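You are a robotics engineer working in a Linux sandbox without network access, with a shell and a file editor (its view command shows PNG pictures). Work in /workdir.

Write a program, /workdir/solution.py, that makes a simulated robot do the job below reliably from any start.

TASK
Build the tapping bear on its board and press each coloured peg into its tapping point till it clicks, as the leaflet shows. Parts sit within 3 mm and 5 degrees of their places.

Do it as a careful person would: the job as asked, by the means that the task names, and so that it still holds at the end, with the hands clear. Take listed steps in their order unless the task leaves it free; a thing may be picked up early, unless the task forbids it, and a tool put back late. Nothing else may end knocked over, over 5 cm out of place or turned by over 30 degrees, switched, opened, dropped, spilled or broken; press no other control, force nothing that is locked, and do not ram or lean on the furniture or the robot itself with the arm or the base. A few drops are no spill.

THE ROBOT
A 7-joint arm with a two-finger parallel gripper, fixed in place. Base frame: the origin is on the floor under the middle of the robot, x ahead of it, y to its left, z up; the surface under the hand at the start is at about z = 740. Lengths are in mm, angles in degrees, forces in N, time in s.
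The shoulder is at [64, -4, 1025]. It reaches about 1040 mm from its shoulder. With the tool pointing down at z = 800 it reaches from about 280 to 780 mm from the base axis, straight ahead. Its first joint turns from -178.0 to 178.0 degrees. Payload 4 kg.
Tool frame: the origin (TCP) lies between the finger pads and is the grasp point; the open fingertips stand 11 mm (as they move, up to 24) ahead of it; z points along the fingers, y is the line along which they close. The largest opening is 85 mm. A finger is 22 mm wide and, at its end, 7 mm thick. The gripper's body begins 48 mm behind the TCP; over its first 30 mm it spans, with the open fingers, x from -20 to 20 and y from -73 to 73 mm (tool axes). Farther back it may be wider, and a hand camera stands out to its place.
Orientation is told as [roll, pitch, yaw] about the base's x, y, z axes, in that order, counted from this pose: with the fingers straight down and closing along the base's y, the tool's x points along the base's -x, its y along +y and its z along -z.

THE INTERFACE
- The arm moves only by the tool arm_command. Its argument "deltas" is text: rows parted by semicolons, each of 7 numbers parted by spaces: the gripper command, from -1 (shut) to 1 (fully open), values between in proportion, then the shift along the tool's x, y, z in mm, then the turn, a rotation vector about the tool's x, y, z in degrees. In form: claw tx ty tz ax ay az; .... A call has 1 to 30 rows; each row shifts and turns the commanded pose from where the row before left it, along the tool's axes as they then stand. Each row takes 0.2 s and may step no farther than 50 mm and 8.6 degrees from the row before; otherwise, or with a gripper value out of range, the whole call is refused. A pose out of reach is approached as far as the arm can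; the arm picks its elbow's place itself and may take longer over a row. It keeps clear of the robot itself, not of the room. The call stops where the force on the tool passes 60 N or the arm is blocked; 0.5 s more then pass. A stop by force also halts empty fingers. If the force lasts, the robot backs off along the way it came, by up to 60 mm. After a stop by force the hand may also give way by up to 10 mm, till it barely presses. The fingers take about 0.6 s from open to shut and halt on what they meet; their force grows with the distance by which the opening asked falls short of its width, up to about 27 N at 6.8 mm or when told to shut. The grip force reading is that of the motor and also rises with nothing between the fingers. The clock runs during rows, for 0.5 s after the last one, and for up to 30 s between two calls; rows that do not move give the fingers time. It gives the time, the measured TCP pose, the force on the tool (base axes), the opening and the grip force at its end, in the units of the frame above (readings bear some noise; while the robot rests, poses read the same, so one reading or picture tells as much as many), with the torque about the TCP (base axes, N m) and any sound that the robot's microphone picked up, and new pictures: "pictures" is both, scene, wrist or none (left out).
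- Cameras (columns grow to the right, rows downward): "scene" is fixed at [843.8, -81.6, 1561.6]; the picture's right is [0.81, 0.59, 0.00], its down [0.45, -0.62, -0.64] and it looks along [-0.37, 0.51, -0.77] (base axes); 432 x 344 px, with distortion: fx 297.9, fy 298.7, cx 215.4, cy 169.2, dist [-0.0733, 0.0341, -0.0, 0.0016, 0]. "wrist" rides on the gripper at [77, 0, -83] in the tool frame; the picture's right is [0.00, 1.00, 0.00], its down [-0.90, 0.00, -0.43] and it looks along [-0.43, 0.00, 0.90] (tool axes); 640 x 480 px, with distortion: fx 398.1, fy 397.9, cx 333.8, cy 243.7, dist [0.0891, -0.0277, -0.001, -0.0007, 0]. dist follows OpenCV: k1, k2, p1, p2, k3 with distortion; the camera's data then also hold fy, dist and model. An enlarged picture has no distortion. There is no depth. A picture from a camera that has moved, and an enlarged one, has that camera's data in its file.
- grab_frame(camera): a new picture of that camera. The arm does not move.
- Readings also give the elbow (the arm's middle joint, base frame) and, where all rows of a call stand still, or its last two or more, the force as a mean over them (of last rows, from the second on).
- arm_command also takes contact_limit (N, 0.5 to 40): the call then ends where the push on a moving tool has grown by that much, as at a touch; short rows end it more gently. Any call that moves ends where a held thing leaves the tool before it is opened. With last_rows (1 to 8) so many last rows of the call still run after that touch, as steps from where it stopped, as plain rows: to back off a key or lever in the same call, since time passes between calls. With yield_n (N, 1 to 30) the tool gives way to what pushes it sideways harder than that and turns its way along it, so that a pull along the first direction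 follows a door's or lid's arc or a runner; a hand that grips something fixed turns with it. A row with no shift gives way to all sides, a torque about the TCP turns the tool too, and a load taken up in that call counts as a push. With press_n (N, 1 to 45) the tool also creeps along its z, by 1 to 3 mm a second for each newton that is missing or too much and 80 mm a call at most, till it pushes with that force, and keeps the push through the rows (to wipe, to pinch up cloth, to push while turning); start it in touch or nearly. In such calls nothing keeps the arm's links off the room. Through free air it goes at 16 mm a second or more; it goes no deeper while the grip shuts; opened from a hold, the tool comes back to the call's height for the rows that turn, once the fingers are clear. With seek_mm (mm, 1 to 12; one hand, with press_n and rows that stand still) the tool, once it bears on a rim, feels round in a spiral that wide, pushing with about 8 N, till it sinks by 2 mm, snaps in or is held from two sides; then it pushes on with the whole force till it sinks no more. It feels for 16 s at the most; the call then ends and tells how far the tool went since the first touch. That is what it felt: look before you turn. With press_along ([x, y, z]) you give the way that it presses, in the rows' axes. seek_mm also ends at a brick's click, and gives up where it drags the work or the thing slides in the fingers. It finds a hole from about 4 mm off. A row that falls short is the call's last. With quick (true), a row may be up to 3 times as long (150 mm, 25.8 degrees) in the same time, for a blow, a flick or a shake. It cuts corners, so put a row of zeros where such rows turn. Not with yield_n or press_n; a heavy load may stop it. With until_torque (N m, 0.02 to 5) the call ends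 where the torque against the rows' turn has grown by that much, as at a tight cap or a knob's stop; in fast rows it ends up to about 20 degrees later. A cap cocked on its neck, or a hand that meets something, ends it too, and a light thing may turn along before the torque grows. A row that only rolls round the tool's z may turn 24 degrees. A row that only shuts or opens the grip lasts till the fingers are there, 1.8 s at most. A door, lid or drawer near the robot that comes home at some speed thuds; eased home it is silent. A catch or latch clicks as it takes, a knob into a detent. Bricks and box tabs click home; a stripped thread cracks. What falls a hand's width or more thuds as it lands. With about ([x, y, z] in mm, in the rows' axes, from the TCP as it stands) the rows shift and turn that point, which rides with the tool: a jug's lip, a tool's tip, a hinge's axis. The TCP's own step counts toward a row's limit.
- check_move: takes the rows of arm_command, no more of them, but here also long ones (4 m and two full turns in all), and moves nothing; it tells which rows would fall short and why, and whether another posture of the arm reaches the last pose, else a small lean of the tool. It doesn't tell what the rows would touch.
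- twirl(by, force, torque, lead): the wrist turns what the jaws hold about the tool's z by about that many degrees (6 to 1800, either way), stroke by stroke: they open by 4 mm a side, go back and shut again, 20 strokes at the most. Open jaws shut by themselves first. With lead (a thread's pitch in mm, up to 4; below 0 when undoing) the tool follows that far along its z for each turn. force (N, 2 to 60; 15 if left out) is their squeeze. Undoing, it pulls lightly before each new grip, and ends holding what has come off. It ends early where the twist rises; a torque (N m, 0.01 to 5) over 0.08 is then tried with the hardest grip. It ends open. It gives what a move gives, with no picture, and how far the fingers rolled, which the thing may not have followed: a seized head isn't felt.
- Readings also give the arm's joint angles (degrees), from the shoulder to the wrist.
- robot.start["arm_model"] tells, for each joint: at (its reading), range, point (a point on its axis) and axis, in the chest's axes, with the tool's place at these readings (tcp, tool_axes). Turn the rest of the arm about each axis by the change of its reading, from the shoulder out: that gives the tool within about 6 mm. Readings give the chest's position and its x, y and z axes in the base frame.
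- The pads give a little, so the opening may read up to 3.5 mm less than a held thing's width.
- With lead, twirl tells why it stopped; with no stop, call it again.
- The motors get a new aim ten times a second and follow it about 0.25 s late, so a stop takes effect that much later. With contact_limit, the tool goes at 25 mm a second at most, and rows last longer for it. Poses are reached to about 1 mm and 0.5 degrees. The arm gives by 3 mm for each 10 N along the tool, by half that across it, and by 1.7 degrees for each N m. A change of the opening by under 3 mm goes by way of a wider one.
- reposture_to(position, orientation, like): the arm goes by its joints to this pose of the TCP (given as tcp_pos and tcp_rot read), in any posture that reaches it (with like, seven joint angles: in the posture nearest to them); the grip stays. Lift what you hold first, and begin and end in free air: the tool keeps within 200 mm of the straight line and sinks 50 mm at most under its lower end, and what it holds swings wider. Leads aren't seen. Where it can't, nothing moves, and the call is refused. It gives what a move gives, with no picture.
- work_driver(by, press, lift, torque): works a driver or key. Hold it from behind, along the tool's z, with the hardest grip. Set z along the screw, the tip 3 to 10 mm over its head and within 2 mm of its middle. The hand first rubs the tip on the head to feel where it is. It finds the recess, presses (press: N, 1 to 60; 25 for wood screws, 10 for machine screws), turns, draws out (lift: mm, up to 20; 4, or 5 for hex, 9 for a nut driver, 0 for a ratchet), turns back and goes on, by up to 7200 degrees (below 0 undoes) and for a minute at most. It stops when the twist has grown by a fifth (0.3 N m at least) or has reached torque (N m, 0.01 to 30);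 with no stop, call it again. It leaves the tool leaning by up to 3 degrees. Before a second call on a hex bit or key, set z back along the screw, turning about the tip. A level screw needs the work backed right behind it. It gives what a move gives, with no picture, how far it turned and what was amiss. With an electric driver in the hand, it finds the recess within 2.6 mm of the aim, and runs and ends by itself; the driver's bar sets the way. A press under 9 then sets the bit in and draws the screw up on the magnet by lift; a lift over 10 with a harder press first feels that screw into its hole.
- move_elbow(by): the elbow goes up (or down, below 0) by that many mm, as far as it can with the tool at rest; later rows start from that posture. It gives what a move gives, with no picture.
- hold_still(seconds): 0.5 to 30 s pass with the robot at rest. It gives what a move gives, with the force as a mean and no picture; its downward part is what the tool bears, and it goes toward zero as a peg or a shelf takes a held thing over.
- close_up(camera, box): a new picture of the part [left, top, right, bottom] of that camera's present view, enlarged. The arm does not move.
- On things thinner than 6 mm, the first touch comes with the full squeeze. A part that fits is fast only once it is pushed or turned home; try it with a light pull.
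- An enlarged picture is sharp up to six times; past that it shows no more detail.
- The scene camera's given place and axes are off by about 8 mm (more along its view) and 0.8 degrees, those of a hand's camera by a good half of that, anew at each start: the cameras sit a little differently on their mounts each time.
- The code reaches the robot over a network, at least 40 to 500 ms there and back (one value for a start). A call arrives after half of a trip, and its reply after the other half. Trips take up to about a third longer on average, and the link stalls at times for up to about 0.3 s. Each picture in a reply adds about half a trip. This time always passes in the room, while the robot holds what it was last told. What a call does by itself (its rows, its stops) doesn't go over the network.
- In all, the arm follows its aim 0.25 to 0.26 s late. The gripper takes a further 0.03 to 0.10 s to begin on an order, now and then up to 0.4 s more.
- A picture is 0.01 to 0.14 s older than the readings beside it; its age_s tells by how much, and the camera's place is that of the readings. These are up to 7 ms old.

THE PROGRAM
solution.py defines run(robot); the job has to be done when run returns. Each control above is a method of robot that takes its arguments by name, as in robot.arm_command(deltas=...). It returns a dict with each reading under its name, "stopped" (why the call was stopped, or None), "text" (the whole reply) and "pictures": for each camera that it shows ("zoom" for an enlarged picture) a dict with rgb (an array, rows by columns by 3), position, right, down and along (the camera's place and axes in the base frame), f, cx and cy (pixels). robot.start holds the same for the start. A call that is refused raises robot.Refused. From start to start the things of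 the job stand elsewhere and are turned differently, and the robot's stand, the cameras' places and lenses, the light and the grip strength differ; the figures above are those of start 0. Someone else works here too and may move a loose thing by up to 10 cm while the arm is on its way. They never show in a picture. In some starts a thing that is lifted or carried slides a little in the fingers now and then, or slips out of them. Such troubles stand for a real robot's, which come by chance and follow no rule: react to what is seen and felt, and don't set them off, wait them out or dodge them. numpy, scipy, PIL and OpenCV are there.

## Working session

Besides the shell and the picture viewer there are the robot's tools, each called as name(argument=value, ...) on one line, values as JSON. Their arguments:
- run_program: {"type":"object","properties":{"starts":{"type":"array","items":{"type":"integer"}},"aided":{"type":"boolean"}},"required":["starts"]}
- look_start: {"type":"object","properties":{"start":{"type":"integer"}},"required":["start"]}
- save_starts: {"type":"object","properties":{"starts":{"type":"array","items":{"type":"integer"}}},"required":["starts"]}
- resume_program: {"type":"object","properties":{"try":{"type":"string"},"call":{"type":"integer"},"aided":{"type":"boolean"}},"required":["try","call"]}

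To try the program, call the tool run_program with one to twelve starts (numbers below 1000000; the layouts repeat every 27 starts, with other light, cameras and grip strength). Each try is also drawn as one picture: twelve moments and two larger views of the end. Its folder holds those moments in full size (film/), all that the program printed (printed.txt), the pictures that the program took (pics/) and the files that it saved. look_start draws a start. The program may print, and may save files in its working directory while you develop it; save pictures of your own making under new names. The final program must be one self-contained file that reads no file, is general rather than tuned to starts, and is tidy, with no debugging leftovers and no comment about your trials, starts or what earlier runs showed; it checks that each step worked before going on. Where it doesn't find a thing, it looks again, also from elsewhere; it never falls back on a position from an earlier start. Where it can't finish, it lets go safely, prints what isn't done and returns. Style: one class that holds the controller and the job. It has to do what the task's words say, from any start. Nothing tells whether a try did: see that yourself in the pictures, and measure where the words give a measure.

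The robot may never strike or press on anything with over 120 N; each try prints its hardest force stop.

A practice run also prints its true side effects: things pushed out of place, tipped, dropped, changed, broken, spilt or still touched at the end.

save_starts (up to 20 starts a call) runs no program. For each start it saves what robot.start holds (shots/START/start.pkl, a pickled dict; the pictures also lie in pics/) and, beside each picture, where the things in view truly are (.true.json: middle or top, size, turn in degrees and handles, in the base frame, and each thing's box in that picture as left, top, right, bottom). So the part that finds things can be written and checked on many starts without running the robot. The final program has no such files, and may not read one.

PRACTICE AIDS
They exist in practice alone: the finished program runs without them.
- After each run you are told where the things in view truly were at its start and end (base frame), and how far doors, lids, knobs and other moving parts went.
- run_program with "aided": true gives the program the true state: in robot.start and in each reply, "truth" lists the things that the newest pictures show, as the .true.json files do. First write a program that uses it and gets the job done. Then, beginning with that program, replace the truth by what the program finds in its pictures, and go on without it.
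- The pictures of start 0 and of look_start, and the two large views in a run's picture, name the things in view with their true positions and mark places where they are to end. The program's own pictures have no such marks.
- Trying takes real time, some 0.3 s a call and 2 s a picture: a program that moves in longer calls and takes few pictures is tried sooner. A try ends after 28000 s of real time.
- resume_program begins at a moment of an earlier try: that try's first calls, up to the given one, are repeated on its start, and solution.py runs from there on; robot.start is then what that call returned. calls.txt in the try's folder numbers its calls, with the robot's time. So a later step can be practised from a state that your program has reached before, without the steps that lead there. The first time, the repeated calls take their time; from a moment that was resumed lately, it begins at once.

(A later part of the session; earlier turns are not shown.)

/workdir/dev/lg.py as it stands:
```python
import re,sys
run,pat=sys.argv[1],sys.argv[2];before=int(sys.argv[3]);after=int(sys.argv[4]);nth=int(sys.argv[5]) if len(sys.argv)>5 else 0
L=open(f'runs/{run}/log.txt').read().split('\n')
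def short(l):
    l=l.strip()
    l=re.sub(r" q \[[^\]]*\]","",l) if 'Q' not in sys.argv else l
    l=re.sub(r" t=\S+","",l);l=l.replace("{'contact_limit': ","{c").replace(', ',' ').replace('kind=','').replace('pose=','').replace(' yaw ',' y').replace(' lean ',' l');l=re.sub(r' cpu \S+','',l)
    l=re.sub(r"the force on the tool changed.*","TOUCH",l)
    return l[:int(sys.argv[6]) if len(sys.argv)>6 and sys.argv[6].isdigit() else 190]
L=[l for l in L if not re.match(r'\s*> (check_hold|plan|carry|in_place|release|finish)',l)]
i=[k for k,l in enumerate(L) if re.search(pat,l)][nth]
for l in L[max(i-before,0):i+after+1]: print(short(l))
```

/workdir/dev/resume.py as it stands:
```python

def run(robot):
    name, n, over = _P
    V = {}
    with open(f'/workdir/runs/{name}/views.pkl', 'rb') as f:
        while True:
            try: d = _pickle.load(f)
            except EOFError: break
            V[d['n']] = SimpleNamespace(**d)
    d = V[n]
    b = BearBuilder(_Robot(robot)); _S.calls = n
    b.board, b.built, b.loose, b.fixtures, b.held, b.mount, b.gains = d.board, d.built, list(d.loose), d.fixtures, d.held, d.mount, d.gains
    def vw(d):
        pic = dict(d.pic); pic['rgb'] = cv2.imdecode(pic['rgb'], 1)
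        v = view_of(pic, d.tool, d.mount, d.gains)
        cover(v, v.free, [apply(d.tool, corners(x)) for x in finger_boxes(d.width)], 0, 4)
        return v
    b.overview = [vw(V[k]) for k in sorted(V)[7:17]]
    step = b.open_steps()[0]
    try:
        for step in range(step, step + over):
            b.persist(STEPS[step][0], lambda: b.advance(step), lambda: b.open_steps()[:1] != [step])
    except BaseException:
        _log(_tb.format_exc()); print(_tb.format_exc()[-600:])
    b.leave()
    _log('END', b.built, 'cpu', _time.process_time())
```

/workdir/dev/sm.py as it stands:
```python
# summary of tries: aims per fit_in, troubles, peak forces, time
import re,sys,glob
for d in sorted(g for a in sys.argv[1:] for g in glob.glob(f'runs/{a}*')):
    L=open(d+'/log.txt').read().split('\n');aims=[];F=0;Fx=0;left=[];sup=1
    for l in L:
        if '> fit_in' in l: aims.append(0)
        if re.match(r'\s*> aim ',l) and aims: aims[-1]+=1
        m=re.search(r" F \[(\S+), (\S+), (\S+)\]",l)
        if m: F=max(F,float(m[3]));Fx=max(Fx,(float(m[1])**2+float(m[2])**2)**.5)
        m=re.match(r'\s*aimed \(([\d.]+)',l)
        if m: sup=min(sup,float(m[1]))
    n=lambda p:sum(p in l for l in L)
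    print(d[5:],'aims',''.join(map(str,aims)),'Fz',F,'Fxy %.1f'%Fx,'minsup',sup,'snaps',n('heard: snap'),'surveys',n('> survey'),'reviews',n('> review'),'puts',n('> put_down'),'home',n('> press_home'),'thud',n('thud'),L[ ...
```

```bash
cd /workdir; python dev/sm.py 029 | cut -c1-130; python dev/lg.py 029_start230 "does not lie" 36 26 0 170 | grep -v "> locate\|< locate\|> advance\|back_off"
```

```text
029_start225 aims 11111111111111 Fz 8.05 Fxy 3.6 minsup 1 snaps 8 surveys 1 reviews 1 puts 0 home 0 thud 0  143.052669219
029_start226 aims 11111111111111 Fz 8.33 Fxy 4.1 minsup 1 snaps 8 surveys 1 reviews 1 puts 0 home 0 thud 0 u 88.241177649
029_start227 aims 11111111111111 Fz 8.18 Fxy 3.5 minsup 1 snaps 8 surveys 1 reviews 1 puts 1 home 0 thud 0 u 95.796731738
029_start228 aims 11111111111111 Fz 8.72 Fxy 3.1 minsup 1 snaps 8 surveys 1 reviews 1 puts 1 home 0 thud 0 u 98.326628452
029_start229 aims 11111111111111 Fz 8.26 Fxy 3.4 minsup 1 snaps 8 surveys 1 reviews 1 puts 0 home 0 thud 0 u 92.443473647
029_start230 aims 11111111111111 Fz 8.82 Fxy 2.6 minsup 1 snaps 8 surveys 1 reviews 2 puts 4 home 0 thud 0 u 130.16634708
029_start231 aims 11111111111111 Fz 9.22 Fxy 2.9 minsup 1 snaps 8 surveys 1 reviews 1 puts 0 home 0 thud 0  102.445443219
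029_start232 aims 11111111111111 Fz 8.19 Fxy 3.1 minsup 1 snaps 8 surveys 1 reviews 1 puts 0 home 0 thud 0 u 91.869606061
029_start233 aims 111111111111111 Fz 8.68 Fxy 3.0 minsup 1 snaps 8 surveys 1 reviews 1 puts 0 home 0 thud 0  137.568483141
# 113 arm 9  [188.6 491.0 809.0] [0.0 0.2 -143.2] F [0.42 0.22 -0.53] w 58.4
= refind {leg [203.3 501.7 740.0 y-143.0 l0.0] share=1.00 support=0.97}
# 114 arm 10 {c4.0} [189.7 491.2 772.4] [0.1 0.1 -142.7] F [0.26 0.08 -0.22] w 58.4
# 115 arm 4 {c4.0} [188.9 490.5 763.7] [0.1 0.1 -142.7] F [-0.05 -0.05 -0.1] w 58.4
# 116 arm 2  [188.8 490.6 764.9] [0.1 0.1 -142.7] F [-0.03 0.18 0.11] w 50.1
# 117 arm 5  [188.8 490.6 788.9] [0.1 0.1 -142.7] F [-0.27 -0.15 -0.56] w 50.1
held [18.67 -0.03 24.12] [0.43 0.03 0.09]
< plan {grip={leg tool=[189.2 491.5 764.5 y36.6 l180.0] [18.7 -0.0 24.1 y-179.6 l179.9] width=49.40 lean=0.00 cost=0.26 opening=58.40} goal=[358.2 367.1 754.0 y172.1 l0.0
> mount_part 5 [358.2 367.1 754.0 y172.1 l0.0]
> fit_in [358.2 367.1 754.0 y172.1 l0.0] 14.00 fn
> aim [358.2 367.1 754.0 y172.1 l0.0] 31.00
# 118 arm 14  [339.4 370.3 809.5] [0.2 0.0 172.7] F [0.06 -0.02 -0.12] w 50.1
held [18.67 -0.07 24.15] [0.38 0.13 0.07]
< carry view118
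< aim [340.9 369.2 778.3 y-7.5 l179.9]
# 119 arm 6 {c4.0} [340.0 369.3 794.6] [0.2 0.0 172.3] F [-0.14 0.12 -0.37] w 50.1
> press [340.9 369.2 778.3 y-7.5 l179.9] 3.00
# 120 arm 3  [340.1 369.4 791.6] [0.2 0.0 172.3] F [-0.12 -0.07 -0.14] w 50.1
# 121 arm 3  [340.6 369.3 788.6] [0.2 0.1 172.3] F [0.61 0.38 0.1] w 50.1
# 122 arm 3  [340.7 369.4 785.3] [0.2 0.0 172.3] F [0.66 0.2 -0.27] w 50.1
# 123 arm 3  [340.6 369.3 782.2] [0.2 0.0 172.3] F [0.17 -0.07 -0.33] w 50.1
# 124 arm 3  [341.4 369.1 779.7] [0.2 0.0 172.3] F [-0.02 0.47 -0.16] w 50.1
# 125 arm 3  [341.5 369.1 778.9] [0.1 0.0 172.3] F [-0.31 -0.37 4.08] w 50.1
< press 0.63
# 126 arm 3  [341.5 369.1 778.9] [0.2 0.0 172.3] F [0.39 0.31 0.38] w 50.1
# 127 arm 2  [341.4 369.1 778.9] [0.2 0.0 172.3] F [-0.04 -0.3 0.21] w 58.5
# 128 arm 7  [342.0 369.2 824.3] [0.2 0.0 172.3] F [-0.24 -0.08 -0.14] w 58.5
< in_place False
> review
# 129 arm 12  [379.3 457.3 961.6] [-0.2 25.0 -125.0] F [-0.03 0.36 0.27] w 85.3
# 130 arm 9  [561.3 293.6 962.3] [-0.1 25.0 -149.7] F [0.31 -0.04 0.02] w 85.3
< in_place True
< in_place True
< in_place True
< in_place True
< in_place True
! mount_part RuntimeError('it does not lie in its place')
! advance RuntimeError('it does not lie in its place')
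# 131 arm 2  [561.2 293.7 962.5] [-0.1 25.0 -149.7] F [0.27 0.11 -0.19] w 85.3
# 132 arm 7  [396.3 270.0 889.1] [0.1 15.0 -163.4] F [-0.54 -0.14 -0.05] w 85.3
# 133 arm 13  [264.4 395.7 889.8] [-0.1 15.0 -95.5] F [-0.08 -0.17 0.05] w 85.3
< in_place True
> inspect {red [551.5 74.4 760.0 y0.0 l0.0] share=1.00 support=0.79 merit=0.80}
# 134 arm 12  [487.9 79.3 835.7] [-0.3 20.2 -104.5] F [0.35 -0.7 0.09] w 85.3
# 135 arm 13  [542.4 25.0 844.1] [0.1 9.8 -177.3] F [-0.13 -0.04 -0.18] w 85.3
< inspect {red [551.8 74.4 760.0 y0.0 l0.0] share=1.00 support=0.98 merit=0.90}
< plan {grip={red tool=[550.7 73.3 782.6 y45.0 l172.0] [-1.6 0.0 22.6 y-180.0 l172.0] width=14.80 lean=0.00 cost=0.47 opening=23.80} goal=[574.7 485.4 780.0 y-147.5 l0.0]
> pick {red [551.8 74.4 760.0 y0.0 l0.0] share=1.00 support=0.98 merit=0.90} {red tool=[550.7 73.3 782.6 y45.0 l172.0] [-1.6 0.0 22.6 y-180.0 l172.0] width=14.80 lean=0.0
# 136 arm 9  [550.9 73.6 826.6] [0.0 8.0 -135.1] F [-0.17 0.12 -0.05] w 23.6
= refind {red [551.6 74.4 760.0 y0.0 l0.0] share=1.00 support=0.88}
# 137 arm 10 {c4.0} [550.8 73.6 790.5] [0.0 8.0 -135.1] F [-0.24 -0.06 0.05] w 23.6
# 138 arm 4 {c4.0} [550.5 73.3 782.6] [0.0 8.0 -135.1] F [0.11 -0.1 0.08] w 23.6
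# 139 arm 2  [550.5 73.3 782.7] [0.0 8.0 -135.1] F [-0.09 -0.18 0.11] w 14.4
# 140 arm 5  [550.9 73.3 808.0] [0.0 8.0 -135.2] F [0.23 -0.19 0.65] w 14.4
held [-1.62  0.   22.59] [-0.1 -8.  -0. ]
< plan {grip={red tool=[550.7 73.3 782.6 y45.0 l172.0] [-1.6 0.0 22.6 y179.9 l172.0] width=14.80 lean=0.00 cost=0.47 opening=23.80} goal=[574.7 485.4 780.0 y-132.5 l0.0] 
> insert_peg 6 [574.7 485.4 780.0 y-132.5 l0.0]
> fit_in [574.7 485.4 780.0 y-132.5 l0.0] 10.00 fn
```

run_program(starts=[234,235,236,237,238,239,240,241,242])

```text
start 234: the program ran to its end; ended at 677 s after 310 calls; force stops 0; side effects: none; picture: runs/030_start234/film.png
truly, at the start (base frame, mm): bear board middle [437.0, 360.0, 754.0], turned -46.0 degrees; bear body middle [682.0, 287.0, 754.0], turned -38.0 degrees; bear head middle [360.0, 654.0, 754.0], turned -42.0 degrees; bear arm middle [740.0, 142.0, 748.0], turned -135.0 degrees; bear arm middle [238.0, 567.0, 748.0], turned 108.0 degrees; bear leg middle [198.0, 427.0, 748.0], turned -151.0 degrees; bear leg middle [126.0, 500.0, 748.0], turned -74.0 degrees; red peg middle [676.0, 88.0, 755.0], turned -127.0 degrees; orange peg middle [623.0, 47.0, 755.0], turned 102.0 degrees; yellow peg middle [463.0, 153.0, 755.0], turned 47.0 degrees; green peg middle [573.0, 174.0, 755.0], turned 55.0 degrees; blue peg middle [640.0, -53.0, 755.0], turned 155.0 degrees; purple peg middle [364.0, 169.0, 755.0], turned -169.0 degrees; pink peg middle [450.0, 107.0, 755.0], turned -156.0 degrees; white peg middle [651.0, 171.0, 755.0], turned -103.0 degrees
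truly, at the end (base frame, mm): bear board middle [436.0, 360.0, 754.0], turned -46.0 degrees; bear body middle [396.0, 320.0, 768.0], turned -46.0 degrees; bear head middle [490.0, 412.0, 768.0], turned -46.0 degrees; bear arm middle [479.0, 273.0, 762.0], turned -71.0 degrees; bear arm middle [351.0, 405.0, 762.0], turned 159.0 degrees; bear leg middle [409.0, 222.0, 762.0], turned -81.0 degrees; bear leg middle [298.0, 337.0, 762.0], turned 169.0 degrees; red peg middle [520.0, 441.0, 775.0], turned -97.0 degrees; orange peg middle [512.0, 409.0, 775.0], turned 146.0 degrees; yellow peg middle [525.0, 371.0, 775.0], turned 90.0 degrees; green peg middle [446.0, 428.0, 775.0], turned 159.0 degrees; blue peg middle [470.0, 393.0, 787.0], turned -148.0 degrees; purple peg middle [449.0, 372.0, 775.0], turned -155.0 degrees; pink peg middle [413.0, 365.0, 775.0], turned -127.0 degrees; white peg middle [429.0, 293.0, 775.0], turned -133.0 degrees; peg block middle [534.0, 103.0, 748.0], turned -45.0 degrees
blue peg: it slipped out of the fingers
The bear is built and all its pegs are home.

start 235: the program ran to its end; ended at 764 s after 348 calls; force stops 0; side effects: none; picture: runs/030_start235/film.png
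truly, at the start (base frame, mm): bear board middle [496.0, 498.0, 754.0], turned -49.0 degrees; bear body middle [698.0, 370.0, 754.0], turned -32.0 degrees; bear head middle [359.0, 738.0, 754.0], turned 123.0 degrees; bear arm middle [795.0, 261.0, 748.0], turned 149.0 degrees; bear arm middle [302.0, 618.0, 748.0], turned 125.0 degrees; bear leg middle [210.0, 540.0, 748.0], turned -10.0 degrees; bear leg middle [215.0, 677.0, 748.0], turned -131.0 degrees; red peg middle [563.0, 131.0, 755.0], turned 153.0 degrees; orange peg middle [737.0, 227.0, 755.0], turned -120.0 degrees; yellow peg middle [669.0, 161.0, 755.0], turned 156.0 degrees; green peg middle [653.0, 260.0, 755.0], turned 51.0 degrees; blue peg middle [608.0, 284.0, 755.0], turned 45.0 degrees; purple peg middle [456.0, 217.0, 755.0], turned 62.0 degrees; pink peg middle [644.0, 119.0, 755.0], turned 69.0 degrees; white peg middle [516.0, 169.0, 755.0], turned -51.0 degrees
truly, at the end (base frame, mm): bear board middle [496.0, 498.0, 754.0], turned -49.0 degrees; bear body middle [453.0, 461.0, 768.0], turned -49.0 degrees; bear head middle [552.0, 547.0, 768.0], turned -50.0 degrees; bear arm middle [533.0, 409.0, 762.0], turned -74.0 degrees; bear arm middle [414.0, 549.0, 762.0], turned 156.0 degrees; bear leg middle [461.0, 362.0, 762.0], turned -84.0 degrees; bear leg middle [357.0, 484.0, 762.0], turned 165.0 degrees; red peg middle [585.0, 575.0, 775.0], turned -144.0 degrees; orange peg middle [574.0, 543.0, 775.0], turned -94.0 degrees; yellow peg middle [585.0, 504.0, 775.0], turned -165.0 degrees; green peg middle [509.0, 565.0, 775.0], turned 108.0 degrees; blue peg middle [531.0, 529.0, 787.0], turned 53.0 degrees; purple peg middle [509.0, 510.0, 775.0], turned 72.0 degrees; pink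 peg middle [473.0, 505.0, 775.0], turned 85.0 degrees; white peg middle [483.0, 433.0, 775.0], turned -85.0 degrees; leaflet middle [775.0, 652.0, 873.0], turned -48.0 degrees
head: the head is no longer where it was
pink peg: it slipped out of the fingers
The bear is built and all its pegs are home.

start 236: the program ran to its end; ended at 779 s after 323 calls; force stops 0; side effects: none; picture: runs/030_start236/film.png
truly, at the start (base frame, mm): bear board middle [494.0, 476.0, 754.0], turned -46.0 degrees; bear body middle [744.0, 358.0, 754.0], turned -120.0 degrees; bear head middle [359.0, 713.0, 754.0], turned -56.0 degrees; bear arm middle [631.0, 278.0, 748.0], turned -41.0 degrees; bear arm middle [267.0, 619.0, 748.0], turned 137.0 degrees; bear leg middle [232.0, 530.0, 748.0], turned -139.0 degrees; bear leg middle [173.0, 602.0, 748.0], turned -122.0 degrees; red peg middle [675.0, 211.0, 755.0], turned -69.0 degrees; orange peg middle [453.0, 254.0, 755.0], turned -56.0 degrees; yellow peg middle [509.0, 187.0, 755.0], turned -127.0 degrees; green peg middle [722.0, 147.0, 755.0], turned -95.0 degrees; blue peg middle [601.0, 347.0, 755.0], turned -135.0 degrees; purple peg middle [722.0, 215.0, 755.0], turned -146.0 degrees; pink peg middle [759.0, 230.0, 755.0], turned -89.0 degrees; white peg middle [537.0, 302.0, 747.0], turned -140.0 degrees
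truly, at the end (base frame, mm): bear board middle [494.0, 476.0, 754.0], turned -46.0 degrees; bear body middle [453.0, 436.0, 768.0], turned -46.0 degrees; bear head middle [547.0, 528.0, 768.0], turned -46.0 degrees; bear arm middle [537.0, 390.0, 762.0], turned -71.0 degrees; bear arm middle [408.0, 521.0, 762.0], turned 159.0 degrees; bear leg middle [467.0, 339.0, 762.0], turned -80.0 degrees; bear leg middle [356.0, 452.0, 762.0], turned 169.0 degrees; red peg middle [577.0, 558.0, 775.0], turned -40.0 degrees; orange peg middle [569.0, 526.0, 775.0], turned -102.0 degrees; yellow peg middle [583.0, 488.0, 775.0], turned -53.0 degrees; green peg middle [503.0, 544.0, 775.0], turned 10.0 degrees; blue peg middle [527.0, 509.0, 787.0], turned -122.0 degrees; purple peg middle [506.0, 488.0, 775.0], turned -116.0 degrees; pink peg middle [470.0, 481.0, 775.0], turned -59.0 degrees; white peg middle [486.0, 410.0, 775.0], turned -150.0 degrees; peg block middle [579.0, 208.0, 748.0], turned -48.0 degrees
The bear is built and all its pegs are home.

start 237: the program ran to its end; ended at 680 s after 299 calls; force stops 0; side effects: none; picture: runs/030_start237/film.png
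truly, at the start (base frame, mm): bear board middle [481.0, 467.0, 754.0], turned -45.0 degrees; bear body middle [752.0, 376.0, 754.0], turned 121.0 degrees; bear head middle [379.0, 712.0, 754.0], turned -50.0 degrees; bear arm middle [732.0, 173.0, 748.0], turned -4.0 degrees; bear arm middle [279.0, 642.0, 748.0], turned 147.0 degrees; bear leg middle [251.0, 522.0, 748.0], turned -112.0 degrees; bear leg middle [164.0, 582.0, 748.0], turned -136.0 degrees; red peg middle [629.0, 353.0, 755.0], turned 101.0 degrees; orange peg middle [638.0, 72.0, 755.0], turned 72.0 degrees; yellow peg middle [617.0, 294.0, 755.0], turned -145.0 degrees; green peg middle [506.0, 188.0, 755.0], turned 114.0 degrees; blue peg middle [674.0, 57.0, 755.0], turned -63.0 degrees; purple peg middle [378.0, 315.0, 755.0], turned -57.0 degrees; pink peg middle [649.0, 279.0, 755.0], turned -55.0 degrees; white peg middle [704.0, 277.0, 755.0], turned 172.0 degrees
truly, at the end (base frame, mm): bear board middle [481.0, 467.0, 754.0], turned -45.0 degrees; bear body middle [441.0, 426.0, 768.0], turned -45.0 degrees; bear head middle [533.0, 519.0, 768.0], turned -45.0 degrees; bear arm middle [525.0, 381.0, 762.0], turned -70.0 degrees; bear arm middle [395.0, 511.0, 762.0], turned 160.0 degrees; bear leg middle [455.0, 329.0, 762.0], turned -79.0 degrees; bear leg middle [343.0, 441.0, 762.0], turned 169.0 degrees; red peg middle [563.0, 549.0, 775.0], turned 116.0 degrees; orange peg middle [556.0, 517.0, 775.0], turned 116.0 degrees; yellow peg middle [570.0, 479.0, 775.0], turned -85.0 degrees; green peg middle [489.0, 534.0, 775.0], turned 159.0 degrees; blue peg middle [514.0, 499.0, 787.0], turned -18.0 degrees; purple peg middle [493.0, 479.0, 775.0], turned -57.0 degrees;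 pink peg middle [458.0, 471.0, 775.0], turned -40.0 degrees; white peg middle [474.0, 400.0, 775.0], turned 127.0 degrees; leaflet middle [697.0, 748.0, 873.0], turned -47.0 degrees
right leg: it slipped out of the fingers
left leg: it slipped out of the fingers
The bear is built and all its pegs are home.

start 238: the program ran to its end; ended at 637 s after 282 calls; force stops 0; side effects: none; picture: runs/030_start238/film.png
truly, at the start (base frame, mm): bear board middle [445.0, 361.0, 754.0], turned -45.0 degrees; bear body middle [677.0, 269.0, 754.0], turned 34.0 degrees; bear head middle [329.0, 599.0, 754.0], turned -51.0 degrees; bear arm middle [738.0, 147.0, 748.0], turned -113.0 degrees; bear arm middle [212.0, 541.0, 748.0], turned 137.0 degrees; bear leg middle [182.0, 409.0, 748.0], turned 105.0 degrees; bear leg middle [116.0, 496.0, 748.0], turned 155.0 degrees; red peg middle [330.0, 207.0, 755.0], turned 175.0 degrees; orange peg middle [502.0, 36.0, 755.0], turned 65.0 degrees; yellow peg middle [591.0, 203.0, 755.0], turned 110.0 degrees; green peg middle [424.0, 127.0, 755.0], turned -116.0 degrees; blue peg middle [637.0, 13.0, 755.0], turned -29.0 degrees; purple peg middle [672.0, 115.0, 755.0], turned -21.0 degrees; pink peg middle [469.0, 80.0, 755.0], turned -48.0 degrees; white peg middle [688.0, 38.0, 755.0], turned -11.0 degrees
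truly, at the end (base frame, mm): bear board middle [445.0, 361.0, 754.0], turned -45.0 degrees; bear body middle [406.0, 320.0, 768.0], turned -45.0 degrees; bear head middle [498.0, 413.0, 768.0], turned -45.0 degrees; bear arm middle [490.0, 275.0, 762.0], turned -70.0 degrees; bear arm middle [359.0, 405.0, 762.0], turned 160.0 degrees; bear leg middle [420.0, 222.0, 762.0], turned -79.0 degrees; bear leg middle [308.0, 336.0, 762.0], turned 170.0 degrees; red peg middle [528.0, 443.0, 775.0], turned 131.0 degrees; orange peg middle [520.0, 411.0, 775.0], turned 95.0 degrees; yellow peg middle [534.0, 373.0, 775.0], turned 155.0 degrees; green peg middle [454.0, 428.0, 775.0], turned 168.0 degrees; blue peg middle [478.0, 394.0, 787.0], turned 16.0 degrees; purple peg middle [457.0, 373.0, 775.0], turned 9.0 degrees; pink peg middle [422.0, 365.0, 775.0], turned -19.0 degrees; white peg middle [439.0, 294.0, 775.0], turned -26.0 degrees; peg block middle [534.0, 103.0, 748.0], turned -45.0 degrees
The bear is built and all its pegs are home.

start 239: the program ran to its end; ended at 708 s after 302 calls; force stops 0; side effects: none; picture: runs/030_start239/film.png
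truly, at the start (base frame, mm): bear board middle [540.0, 373.0, 754.0], turned -42.0 degrees; bear body middle [828.0, 275.0, 754.0], turned -160.0 degrees; bear head middle [405.0, 612.0, 754.0], turned -53.0 degrees; bear arm middle [747.0, 40.0, 748.0], turned -172.0 degrees; bear arm middle [287.0, 533.0, 748.0], turned 145.0 degrees; bear leg middle [275.0, 422.0, 748.0], turned -163.0 degrees; bear leg middle [198.0, 490.0, 748.0], turned -110.0 degrees; red peg middle [608.0, 17.0, 755.0], turned 109.0 degrees; orange peg middle [663.0, -16.0, 755.0], turned 45.0 degrees; yellow peg middle [452.0, 183.0, 755.0], turned 132.0 degrees; green peg middle [511.0, 102.0, 755.0], turned 15.0 degrees; blue peg middle [732.0, 191.0, 755.0], turned 155.0 degrees; purple peg middle [803.0, 156.0, 755.0], turned 123.0 degrees; pink peg middle [489.0, 148.0, 755.0], turned 154.0 degrees; white peg middle [716.0, 137.0, 755.0], turned -14.0 degrees; peg block middle [605.0, 103.0, 748.0], turned -45.0 degrees
truly, at the end (base frame, mm): bear board middle [540.0, 372.0, 754.0], turned -42.0 degrees; bear body middle [502.0, 330.0, 768.0], turned -42.0 degrees; bear head middle [590.0, 427.0, 768.0], turned -42.0 degrees; bear arm middle [588.0, 288.0, 762.0], turned -67.0 degrees; bear arm middle [452.0, 412.0, 762.0], turned 163.0 degrees; bear leg middle [521.0, 233.0, 762.0], turned -77.0 degrees; bear leg middle [404.0, 340.0, 762.0], turned 172.0 degrees; red peg middle [618.0, 458.0, 775.0], turned 142.0 degrees; orange peg middle [612.0, 426.0, 776.0], turned 92.0 degrees; yellow peg middle [628.0, 389.0, 775.0], turned 149.0 degrees; green peg middle [545.0, 440.0, 775.0], turned -28.0 degrees; blue peg middle [571.0, 407.0, 788.0], turned 173.0 degrees; purple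 peg middle [551.0, 385.0, 775.0], turned 141.0 degrees; pink peg middle [517.0, 376.0, 775.0], turned -174.0 degrees; white peg middle [536.0, 305.0, 776.0], turned -41.0 degrees; peg block middle [605.0, 103.0, 748.0], turned -45.0 degrees
right leg: the leg is no longer where it was
The bear is built and all its pegs are home.

start 240: the program ran to its end; ended at 613 s after 285 calls; force stops 0; side effects: none; picture: runs/030_start240/film.png
truly, at the start (base frame, mm): bear board middle [421.0, 479.0, 754.0], turned -46.0 degrees; bear body middle [671.0, 393.0, 754.0], turned -48.0 degrees; bear head middle [290.0, 702.0, 754.0], turned -50.0 degrees; bear arm middle [610.0, 244.0, 748.0], turned 126.0 degrees; bear arm middle [216.0, 595.0, 748.0], turned 137.0 degrees; bear leg middle [173.0, 521.0, 748.0], turned -142.0 degrees; bear leg middle [100.0, 581.0, 748.0], turned -42.0 degrees; red peg middle [575.0, 58.0, 755.0], turned 74.0 degrees; orange peg middle [539.0, 291.0, 755.0], turned -175.0 degrees; yellow peg middle [478.0, 131.0, 755.0], turned 31.0 degrees; green peg middle [760.0, 357.0, 755.0], turned 102.0 degrees; blue peg middle [689.0, 196.0, 755.0], turned 31.0 degrees; purple peg middle [263.0, 360.0, 755.0], turned -140.0 degrees; pink peg middle [352.0, 281.0, 755.0], turned -115.0 degrees; white peg middle [640.0, 179.0, 755.0], turned -40.0 degrees; peg block middle [499.0, 209.0, 748.0], turned -45.0 degrees
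truly, at the end (base frame, mm): bear board middle [421.0, 479.0, 754.0], turned -46.0 degrees; bear body middle [381.0, 439.0, 768.0], turned -46.0 degrees; bear head middle [474.0, 530.0, 768.0], turned -46.0 degrees; bear arm middle [463.0, 392.0, 762.0], turned -71.0 degrees; bear arm middle [335.0, 524.0, 762.0], turned 159.0 degrees; bear leg middle [394.0, 342.0, 762.0], turned -80.0 degrees; bear leg middle [283.0, 456.0, 762.0], turned 169.0 degrees; red peg middle [505.0, 560.0, 775.0], turned 118.0 degrees; orange peg middle [496.0, 528.0, 775.0], turned -161.0 degrees; yellow peg middle [510.0, 490.0, 775.0], turned 74.0 degrees; green peg middle [430.0, 546.0, 775.0], turned 56.0 degrees; blue peg middle [454.0, 511.0, 787.0], turned 59.0 degrees; purple peg middle [433.0, 491.0, 776.0], turned -141.0 degrees; pink peg middle [398.0, 484.0, 775.0], turned -116.0 degrees; white peg middle [413.0, 412.0, 775.0], turned -86.0 degrees; peg block middle [499.0, 209.0, 748.0], turned -45.0 degrees
The bear is built and all its pegs are home.

start 241: the program ran to its end; ended at 631 s after 292 calls; force stops 0; side effects: none; picture: runs/030_start241/film.png
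truly, at the start (base frame, mm): bear board middle [520.0, 190.0, 754.0], turned -90.0 degrees; bear body middle [688.0, -76.0, 754.0], turned 71.0 degrees; bear head middle [647.0, 438.0, 754.0], turned -95.0 degrees; bear arm middle [512.0, -125.0, 748.0], turned 173.0 degrees; bear arm middle [492.0, 475.0, 748.0], turned 82.0 degrees; bear leg middle [386.0, 410.0, 748.0], turned -172.0 degrees; bear leg middle [390.0, 527.0, 748.0], turned 123.0 degrees; red peg middle [330.0, 124.0, 755.0], turned -153.0 degrees; orange peg middle [330.0, -20.0, 755.0], turned 113.0 degrees; yellow peg middle [482.0, -54.0, 755.0], turned 133.0 degrees; green peg middle [502.0, -19.0, 755.0], turned -2.0 degrees; blue peg middle [542.0, 18.0, 755.0], turned 116.0 degrees; purple peg middle [706.0, 187.0, 755.0], turned -66.0 degrees; pink peg middle [369.0, -154.0, 755.0], turned 105.0 degrees; white peg middle [526.0, -62.0, 755.0], turned 99.0 degrees
truly, at the end (base frame, mm): bear board middle [520.0, 190.0, 754.0], turned -90.0 degrees; bear body middle [463.0, 190.0, 768.0], turned -90.0 degrees; bear head middle [594.0, 190.0, 768.0], turned -90.0 degrees; bear arm middle [490.0, 98.0, 762.0], turned -115.0 degrees; bear arm middle [490.0, 282.0, 762.0], turned 116.0 degrees; bear leg middle [405.0, 110.0, 762.0], turned -124.0 degrees; bear leg middle [404.0, 269.0, 762.0], turned 126.0 degrees; red peg middle [637.0, 190.0, 776.0], turned -153.0 degrees; orange peg middle [609.0, 173.0, 775.0], turned 113.0 degrees; yellow peg middle [591.0, 136.0, 776.0], turned 133.0 degrees; green peg middle [573.0, 232.0, 775.0], turned 57.0 degrees; blue peg middle [566.0, 190.0, 788.0], turned 131.0 degrees; purple peg middle [537.0, 190.0, 776.0], turned -110.0 degrees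; pink peg middle [507.0, 210.0, 775.0], turned 134.0 degrees; white peg middle [468.0, 148.0, 775.0], turned -141.0 degrees; peg block middle [400.0, -55.0, 748.0], turned -90.0 degrees
first look: the arm did not get where it was sent
The bear is built and all its pegs are home.

start 242: the program ran to its end; ended at 791 s after 309 calls; force stops 0; side effects: none; picture: runs/030_start242/film.png
truly, at the start (base frame, mm): bear board middle [445.0, 431.0, 754.0], turned -45.0 degrees; bear body middle [737.0, 349.0, 754.0], turned 147.0 degrees; bear head middle [370.0, 709.0, 754.0], turned -141.0 degrees; bear arm middle [704.0, 175.0, 748.0], turned -151.0 degrees; bear arm middle [264.0, 603.0, 748.0], turned 120.0 degrees; bear leg middle [201.0, 479.0, 748.0], turned 174.0 degrees; bear leg middle [146.0, 577.0, 748.0], turned -57.0 degrees; red peg middle [589.0, 65.0, 755.0], turned 88.0 degrees; orange peg middle [525.0, 103.0, 755.0], turned 84.0 degrees; yellow peg middle [587.0, 249.0, 755.0], turned -15.0 degrees; green peg middle [646.0, 262.0, 755.0], turned -81.0 degrees; blue peg middle [632.0, 196.0, 755.0], turned -164.0 degrees; purple peg middle [489.0, 136.0, 755.0], turned -170.0 degrees; pink peg middle [638.0, 45.0, 755.0], turned -47.0 degrees; white peg middle [608.0, 303.0, 755.0], turned 3.0 degrees
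truly, at the end (base frame, mm): bear board middle [446.0, 431.0, 754.0], turned -45.0 degrees; bear body middle [405.0, 391.0, 768.0], turned -45.0 degrees; bear head middle [498.0, 484.0, 768.0], turned -45.0 degrees; bear arm middle [489.0, 345.0, 762.0], turned -70.0 degrees; bear arm middle [359.0, 475.0, 762.0], turned 161.0 degrees; bear leg middle [420.0, 294.0, 762.0], turned -79.0 degrees; bear leg middle [308.0, 407.0, 762.0], turned 169.0 degrees; red peg middle [528.0, 514.0, 775.0], turned 132.0 degrees; orange peg middle [520.0, 482.0, 775.0], turned 114.0 degrees; yellow peg middle [534.0, 444.0, 775.0], turned 15.0 degrees; green peg middle [454.0, 499.0, 776.0], turned 9.0 degrees; blue peg middle [478.0, 464.0, 787.0], turned -134.0 degrees; purple peg middle [457.0, 443.0, 776.0], turned -140.0 degrees; pink peg middle [422.0, 436.0, 775.0], turned -3.0 degrees; white peg middle [438.0, 365.0, 776.0], turned -42.0 degrees; peg block middle [534.0, 173.0, 748.0], turned -45.0 degrees
head: it slipped out of the fingers
right arm: it slipped out of the fingers
The bear is built and all its pegs are home.
```

```bash
cd /workdir && ls && cat dev/build.sh && wc -l src/*.py && python dev/sm.py 030 | head -60
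```

```text
dev
pics
runs
shots
solution.py
src
src_v1
src_v2
src_v3
src_v4
src_v5
start0
#!/bin/bash
cd /workdir
python - "$@" <<'P'
import glob,sys
parts=[open(f).read().strip('\n') for f in sorted(glob.glob('src/*.py'))]
s='\n\n\n'.join(parts)+'\n'
open('dev/sol.py','w').write(s)
if 'hook' in sys.argv: open('solution.py','w').write(s+open('dev/hook.py').read())
if 'drop' in sys.argv: open('solution.py','w').write(s+open('dev/hook.py').read()+f'\n_P={sys.argv[2]}\n'+open('dev/drop.py').read())
if 'resume' in sys.argv: open('solution.py','w').write(s+open('dev/hook.py').read()+f'\n_P={sys.argv[2]}\n'+open('dev/resume.py').read())
if 'camp' in sys.argv: open('solution.py','w').write(s+open('dev/hook.py').read()+f'\n_P={sys.argv[2]}\n'+open('dev/camp.py').read())
if 'final' in sys.argv: open('solution.py','w').write(s)
P
python -m pyflakes dev/sol.py 2>/dev/null; python -c "import sys;sys.path.insert(0,'dev');import sol"
  134 src/a_geometry.py
  124 src/b_kit.py
  230 src/c_hand.py
  474 src/d_vision.py
  665 src/e_job.py
 1627 total
030_start234 aims 111111111111111 Fz 7.96 Fxy 3.2 minsup 1 snaps 8 surveys 1 reviews 1 puts 1 home 0 thud 0  133.896825494
030_start235 aims 111111111111111 Fz 7.68 Fxy 3.2 minsup 1 snaps 8 surveys 1 reviews 1 puts 3 home 0 thud 0  154.558717172
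030_start236 aims 12111111111111 Fz 10.28 Fxy 3.5 minsup 1 snaps 8 surveys 1 reviews 1 puts 2 home 0 thud 0  103.762953301
030_start237 aims 111111111111111 Fz 7.93 Fxy 3.7 minsup 1 snaps 8 surveys 1 reviews 1 puts 0 home 0 thud 0  134.252014034
030_start238 aims 11111111111111 Fz 10.62 Fxy 3.5 minsup 1 snaps 8 surveys 1 reviews 1 puts 0 home 0 thud 0 u 95.342655527
030_start239 aims 11111111111111 Fz 8.28 Fxy 3.4 minsup 1 snaps 8 surveys 1 reviews 1 puts 0 home 0 thud 0 u 171.43614578
030_start240 aims 11111111111111 Fz 8.34 Fxy 3.1 minsup 1 snaps 8 surveys 1 reviews 1 puts 0 home 0 thud 0  102.251499695
030_start241 aims 11111111111111 Fz 8.55 Fxy 2.8 minsup 1 snaps 8 surveys 2 reviews 1 puts 0 home 0 thud 0  176.629431826
030_start242 aims 111111111111111 Fz 9.57 Fxy 3.0 minsup 1 snaps 8 surveys 1 reviews 1 puts 0 home 0 thud 0  148.950155385
```

```bash
cd /workdir && python dev/lg.py 030_start241 "did not get" 15 10 0 230 Q
```

```text
# 4 arm 10  [482.9 182.9 1031.1] [0.4 25.1 -156.4] F [0.45 0.0 -0.56] w 85.0 q [37 6 15 109 -2 40 3]
> calibrate
# 5 arm 7  [339.0 153.1 915.9] [0.0 10.2 -151.4] F [-0.45 0.14 -0.89] w 85.0 q [38 6 11 130 -2 35 2]
# 6 arm 15  [484.4 225.2 881.7] [0.1 15.2 -65.8] F [-0.03 0.12 0.26] w 85.0 q [11 34 -11 94 -11 53 101]
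# 7 arm 15  [493.8 269.9 936.8] [0.0 20.1 -148.3] F [0.21 -0.09 -0.11] w 85.0 q [46 22 18 106 -14 34 12]
# 8 arm 5  [515.7 164.0 907.3] [0.1 10.0 -160.1] F [-0.05 -0.44 -0.15] w 85.0 q [35 26 21 103 -14 44 13]
# 9 arm 5  [489.0 67.7 935.7] [0.0 20.2 -171.0] F [-0.23 -0.57 0.01] w 85.0 q [30 13 26 120 -14 29 14]
# 10 arm 14  [441.7 143.4 879.5] [-0.2 15.1 112.9] F [-0.17 0.05 0.0] w 85.0 q [68 35 54 110 -17 48 -76]
mount [ 73.49  -5.68 -78.12] [520.1 190.3 740.0 y-90.0 l0.0] [0.98 1.   1.  ]
> survey
# 11 arm 12  [350.9 -190.4 1013.2] [0.2 24.9 146.8] F [-0.09 -0.6 0.27] w 85.0 q [59 -33 58 128 51 58 -56]
# 12 arm 7  [344.8 -6.5 1011.6] [0.0 25.1 178.1] F [0.08 0.58 0.2] w 85.0 q [71 -32 40 134 42 56 -54]
# 13 arm 7  [352.8 171.5 1013.2] [0.0 25.2 -149.5] F [0.03 0.8 -0.04] w 85.0 q [97 -20 50 129 32 44 -35]
# 14 arm 7  [358.0 364.4 1011.0] [-0.2 24.7 -129.5] F [0.27 0.71 -0.27] w 85.0 q [173 -17 112 111 28 41 -24]
# 15 arm 7  [361.8 402.5 1012.4] [-0.4 25.5 -127.7] F [0.1 -0.4 -0.4] w 85.0 q [175 -35 94 106 55 55 -47] ['out of reach approached as far as the arm can: row 2 (row 2: joint 1 at its end (1 is at the shoulder); short by 38.0 mm a
! survey RuntimeError('the arm did not get where it was sent')
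! prepare RuntimeError('the arm did not get where it was sent')
> back_off
# 16 arm 2  [361.8 402.4 1012.4] [-0.3 25.5 -127.6] F [-0.04 0.08 0.05] w 85.0 q [175 -35 94 106 55 55 -47]
> unwind
# 17 arm 4  [361.5 401.8 1072.0] [-0.3 25.5 -127.6] F [0.2 -0.4 -0.3] w 85.0 q [172 -32 88 99 49 63 -41]
# 18 rep 1 {'position': [361.80000000000007 402.4 1080.0] 'orientation': [0 0 -126.86989764584405] 'like': [53.13010235415598 20 0 80 0 80 0]} [361.9 402.7 1079.8] [0.1 -0.1 -126.9] F [-0.4 -0.5 1.0] w 85.0 q [53 27 0 65 0 88 0]
> prepare
> unwind
# 19 arm 2  [361.8 402.3 1079.9] [0.1 0.0 -126.9] F [0.1 -0.08 -0.19] w 85.0 q [53 27 0 65 0 88 0]
# 20 rep 1 {'position': [361.9 402.70000000000005 1080.0] 'orientation': [0 0 -126.85851362463222] 'like': [53.14148637536781 20 0 80 0 80 0]} [361.8 402.3 1079.9] [0.1 0.0 -126.9] F [0.6 -0.6 -0.4] w 85.0 q [53 27 0 65 0 88 0]
```

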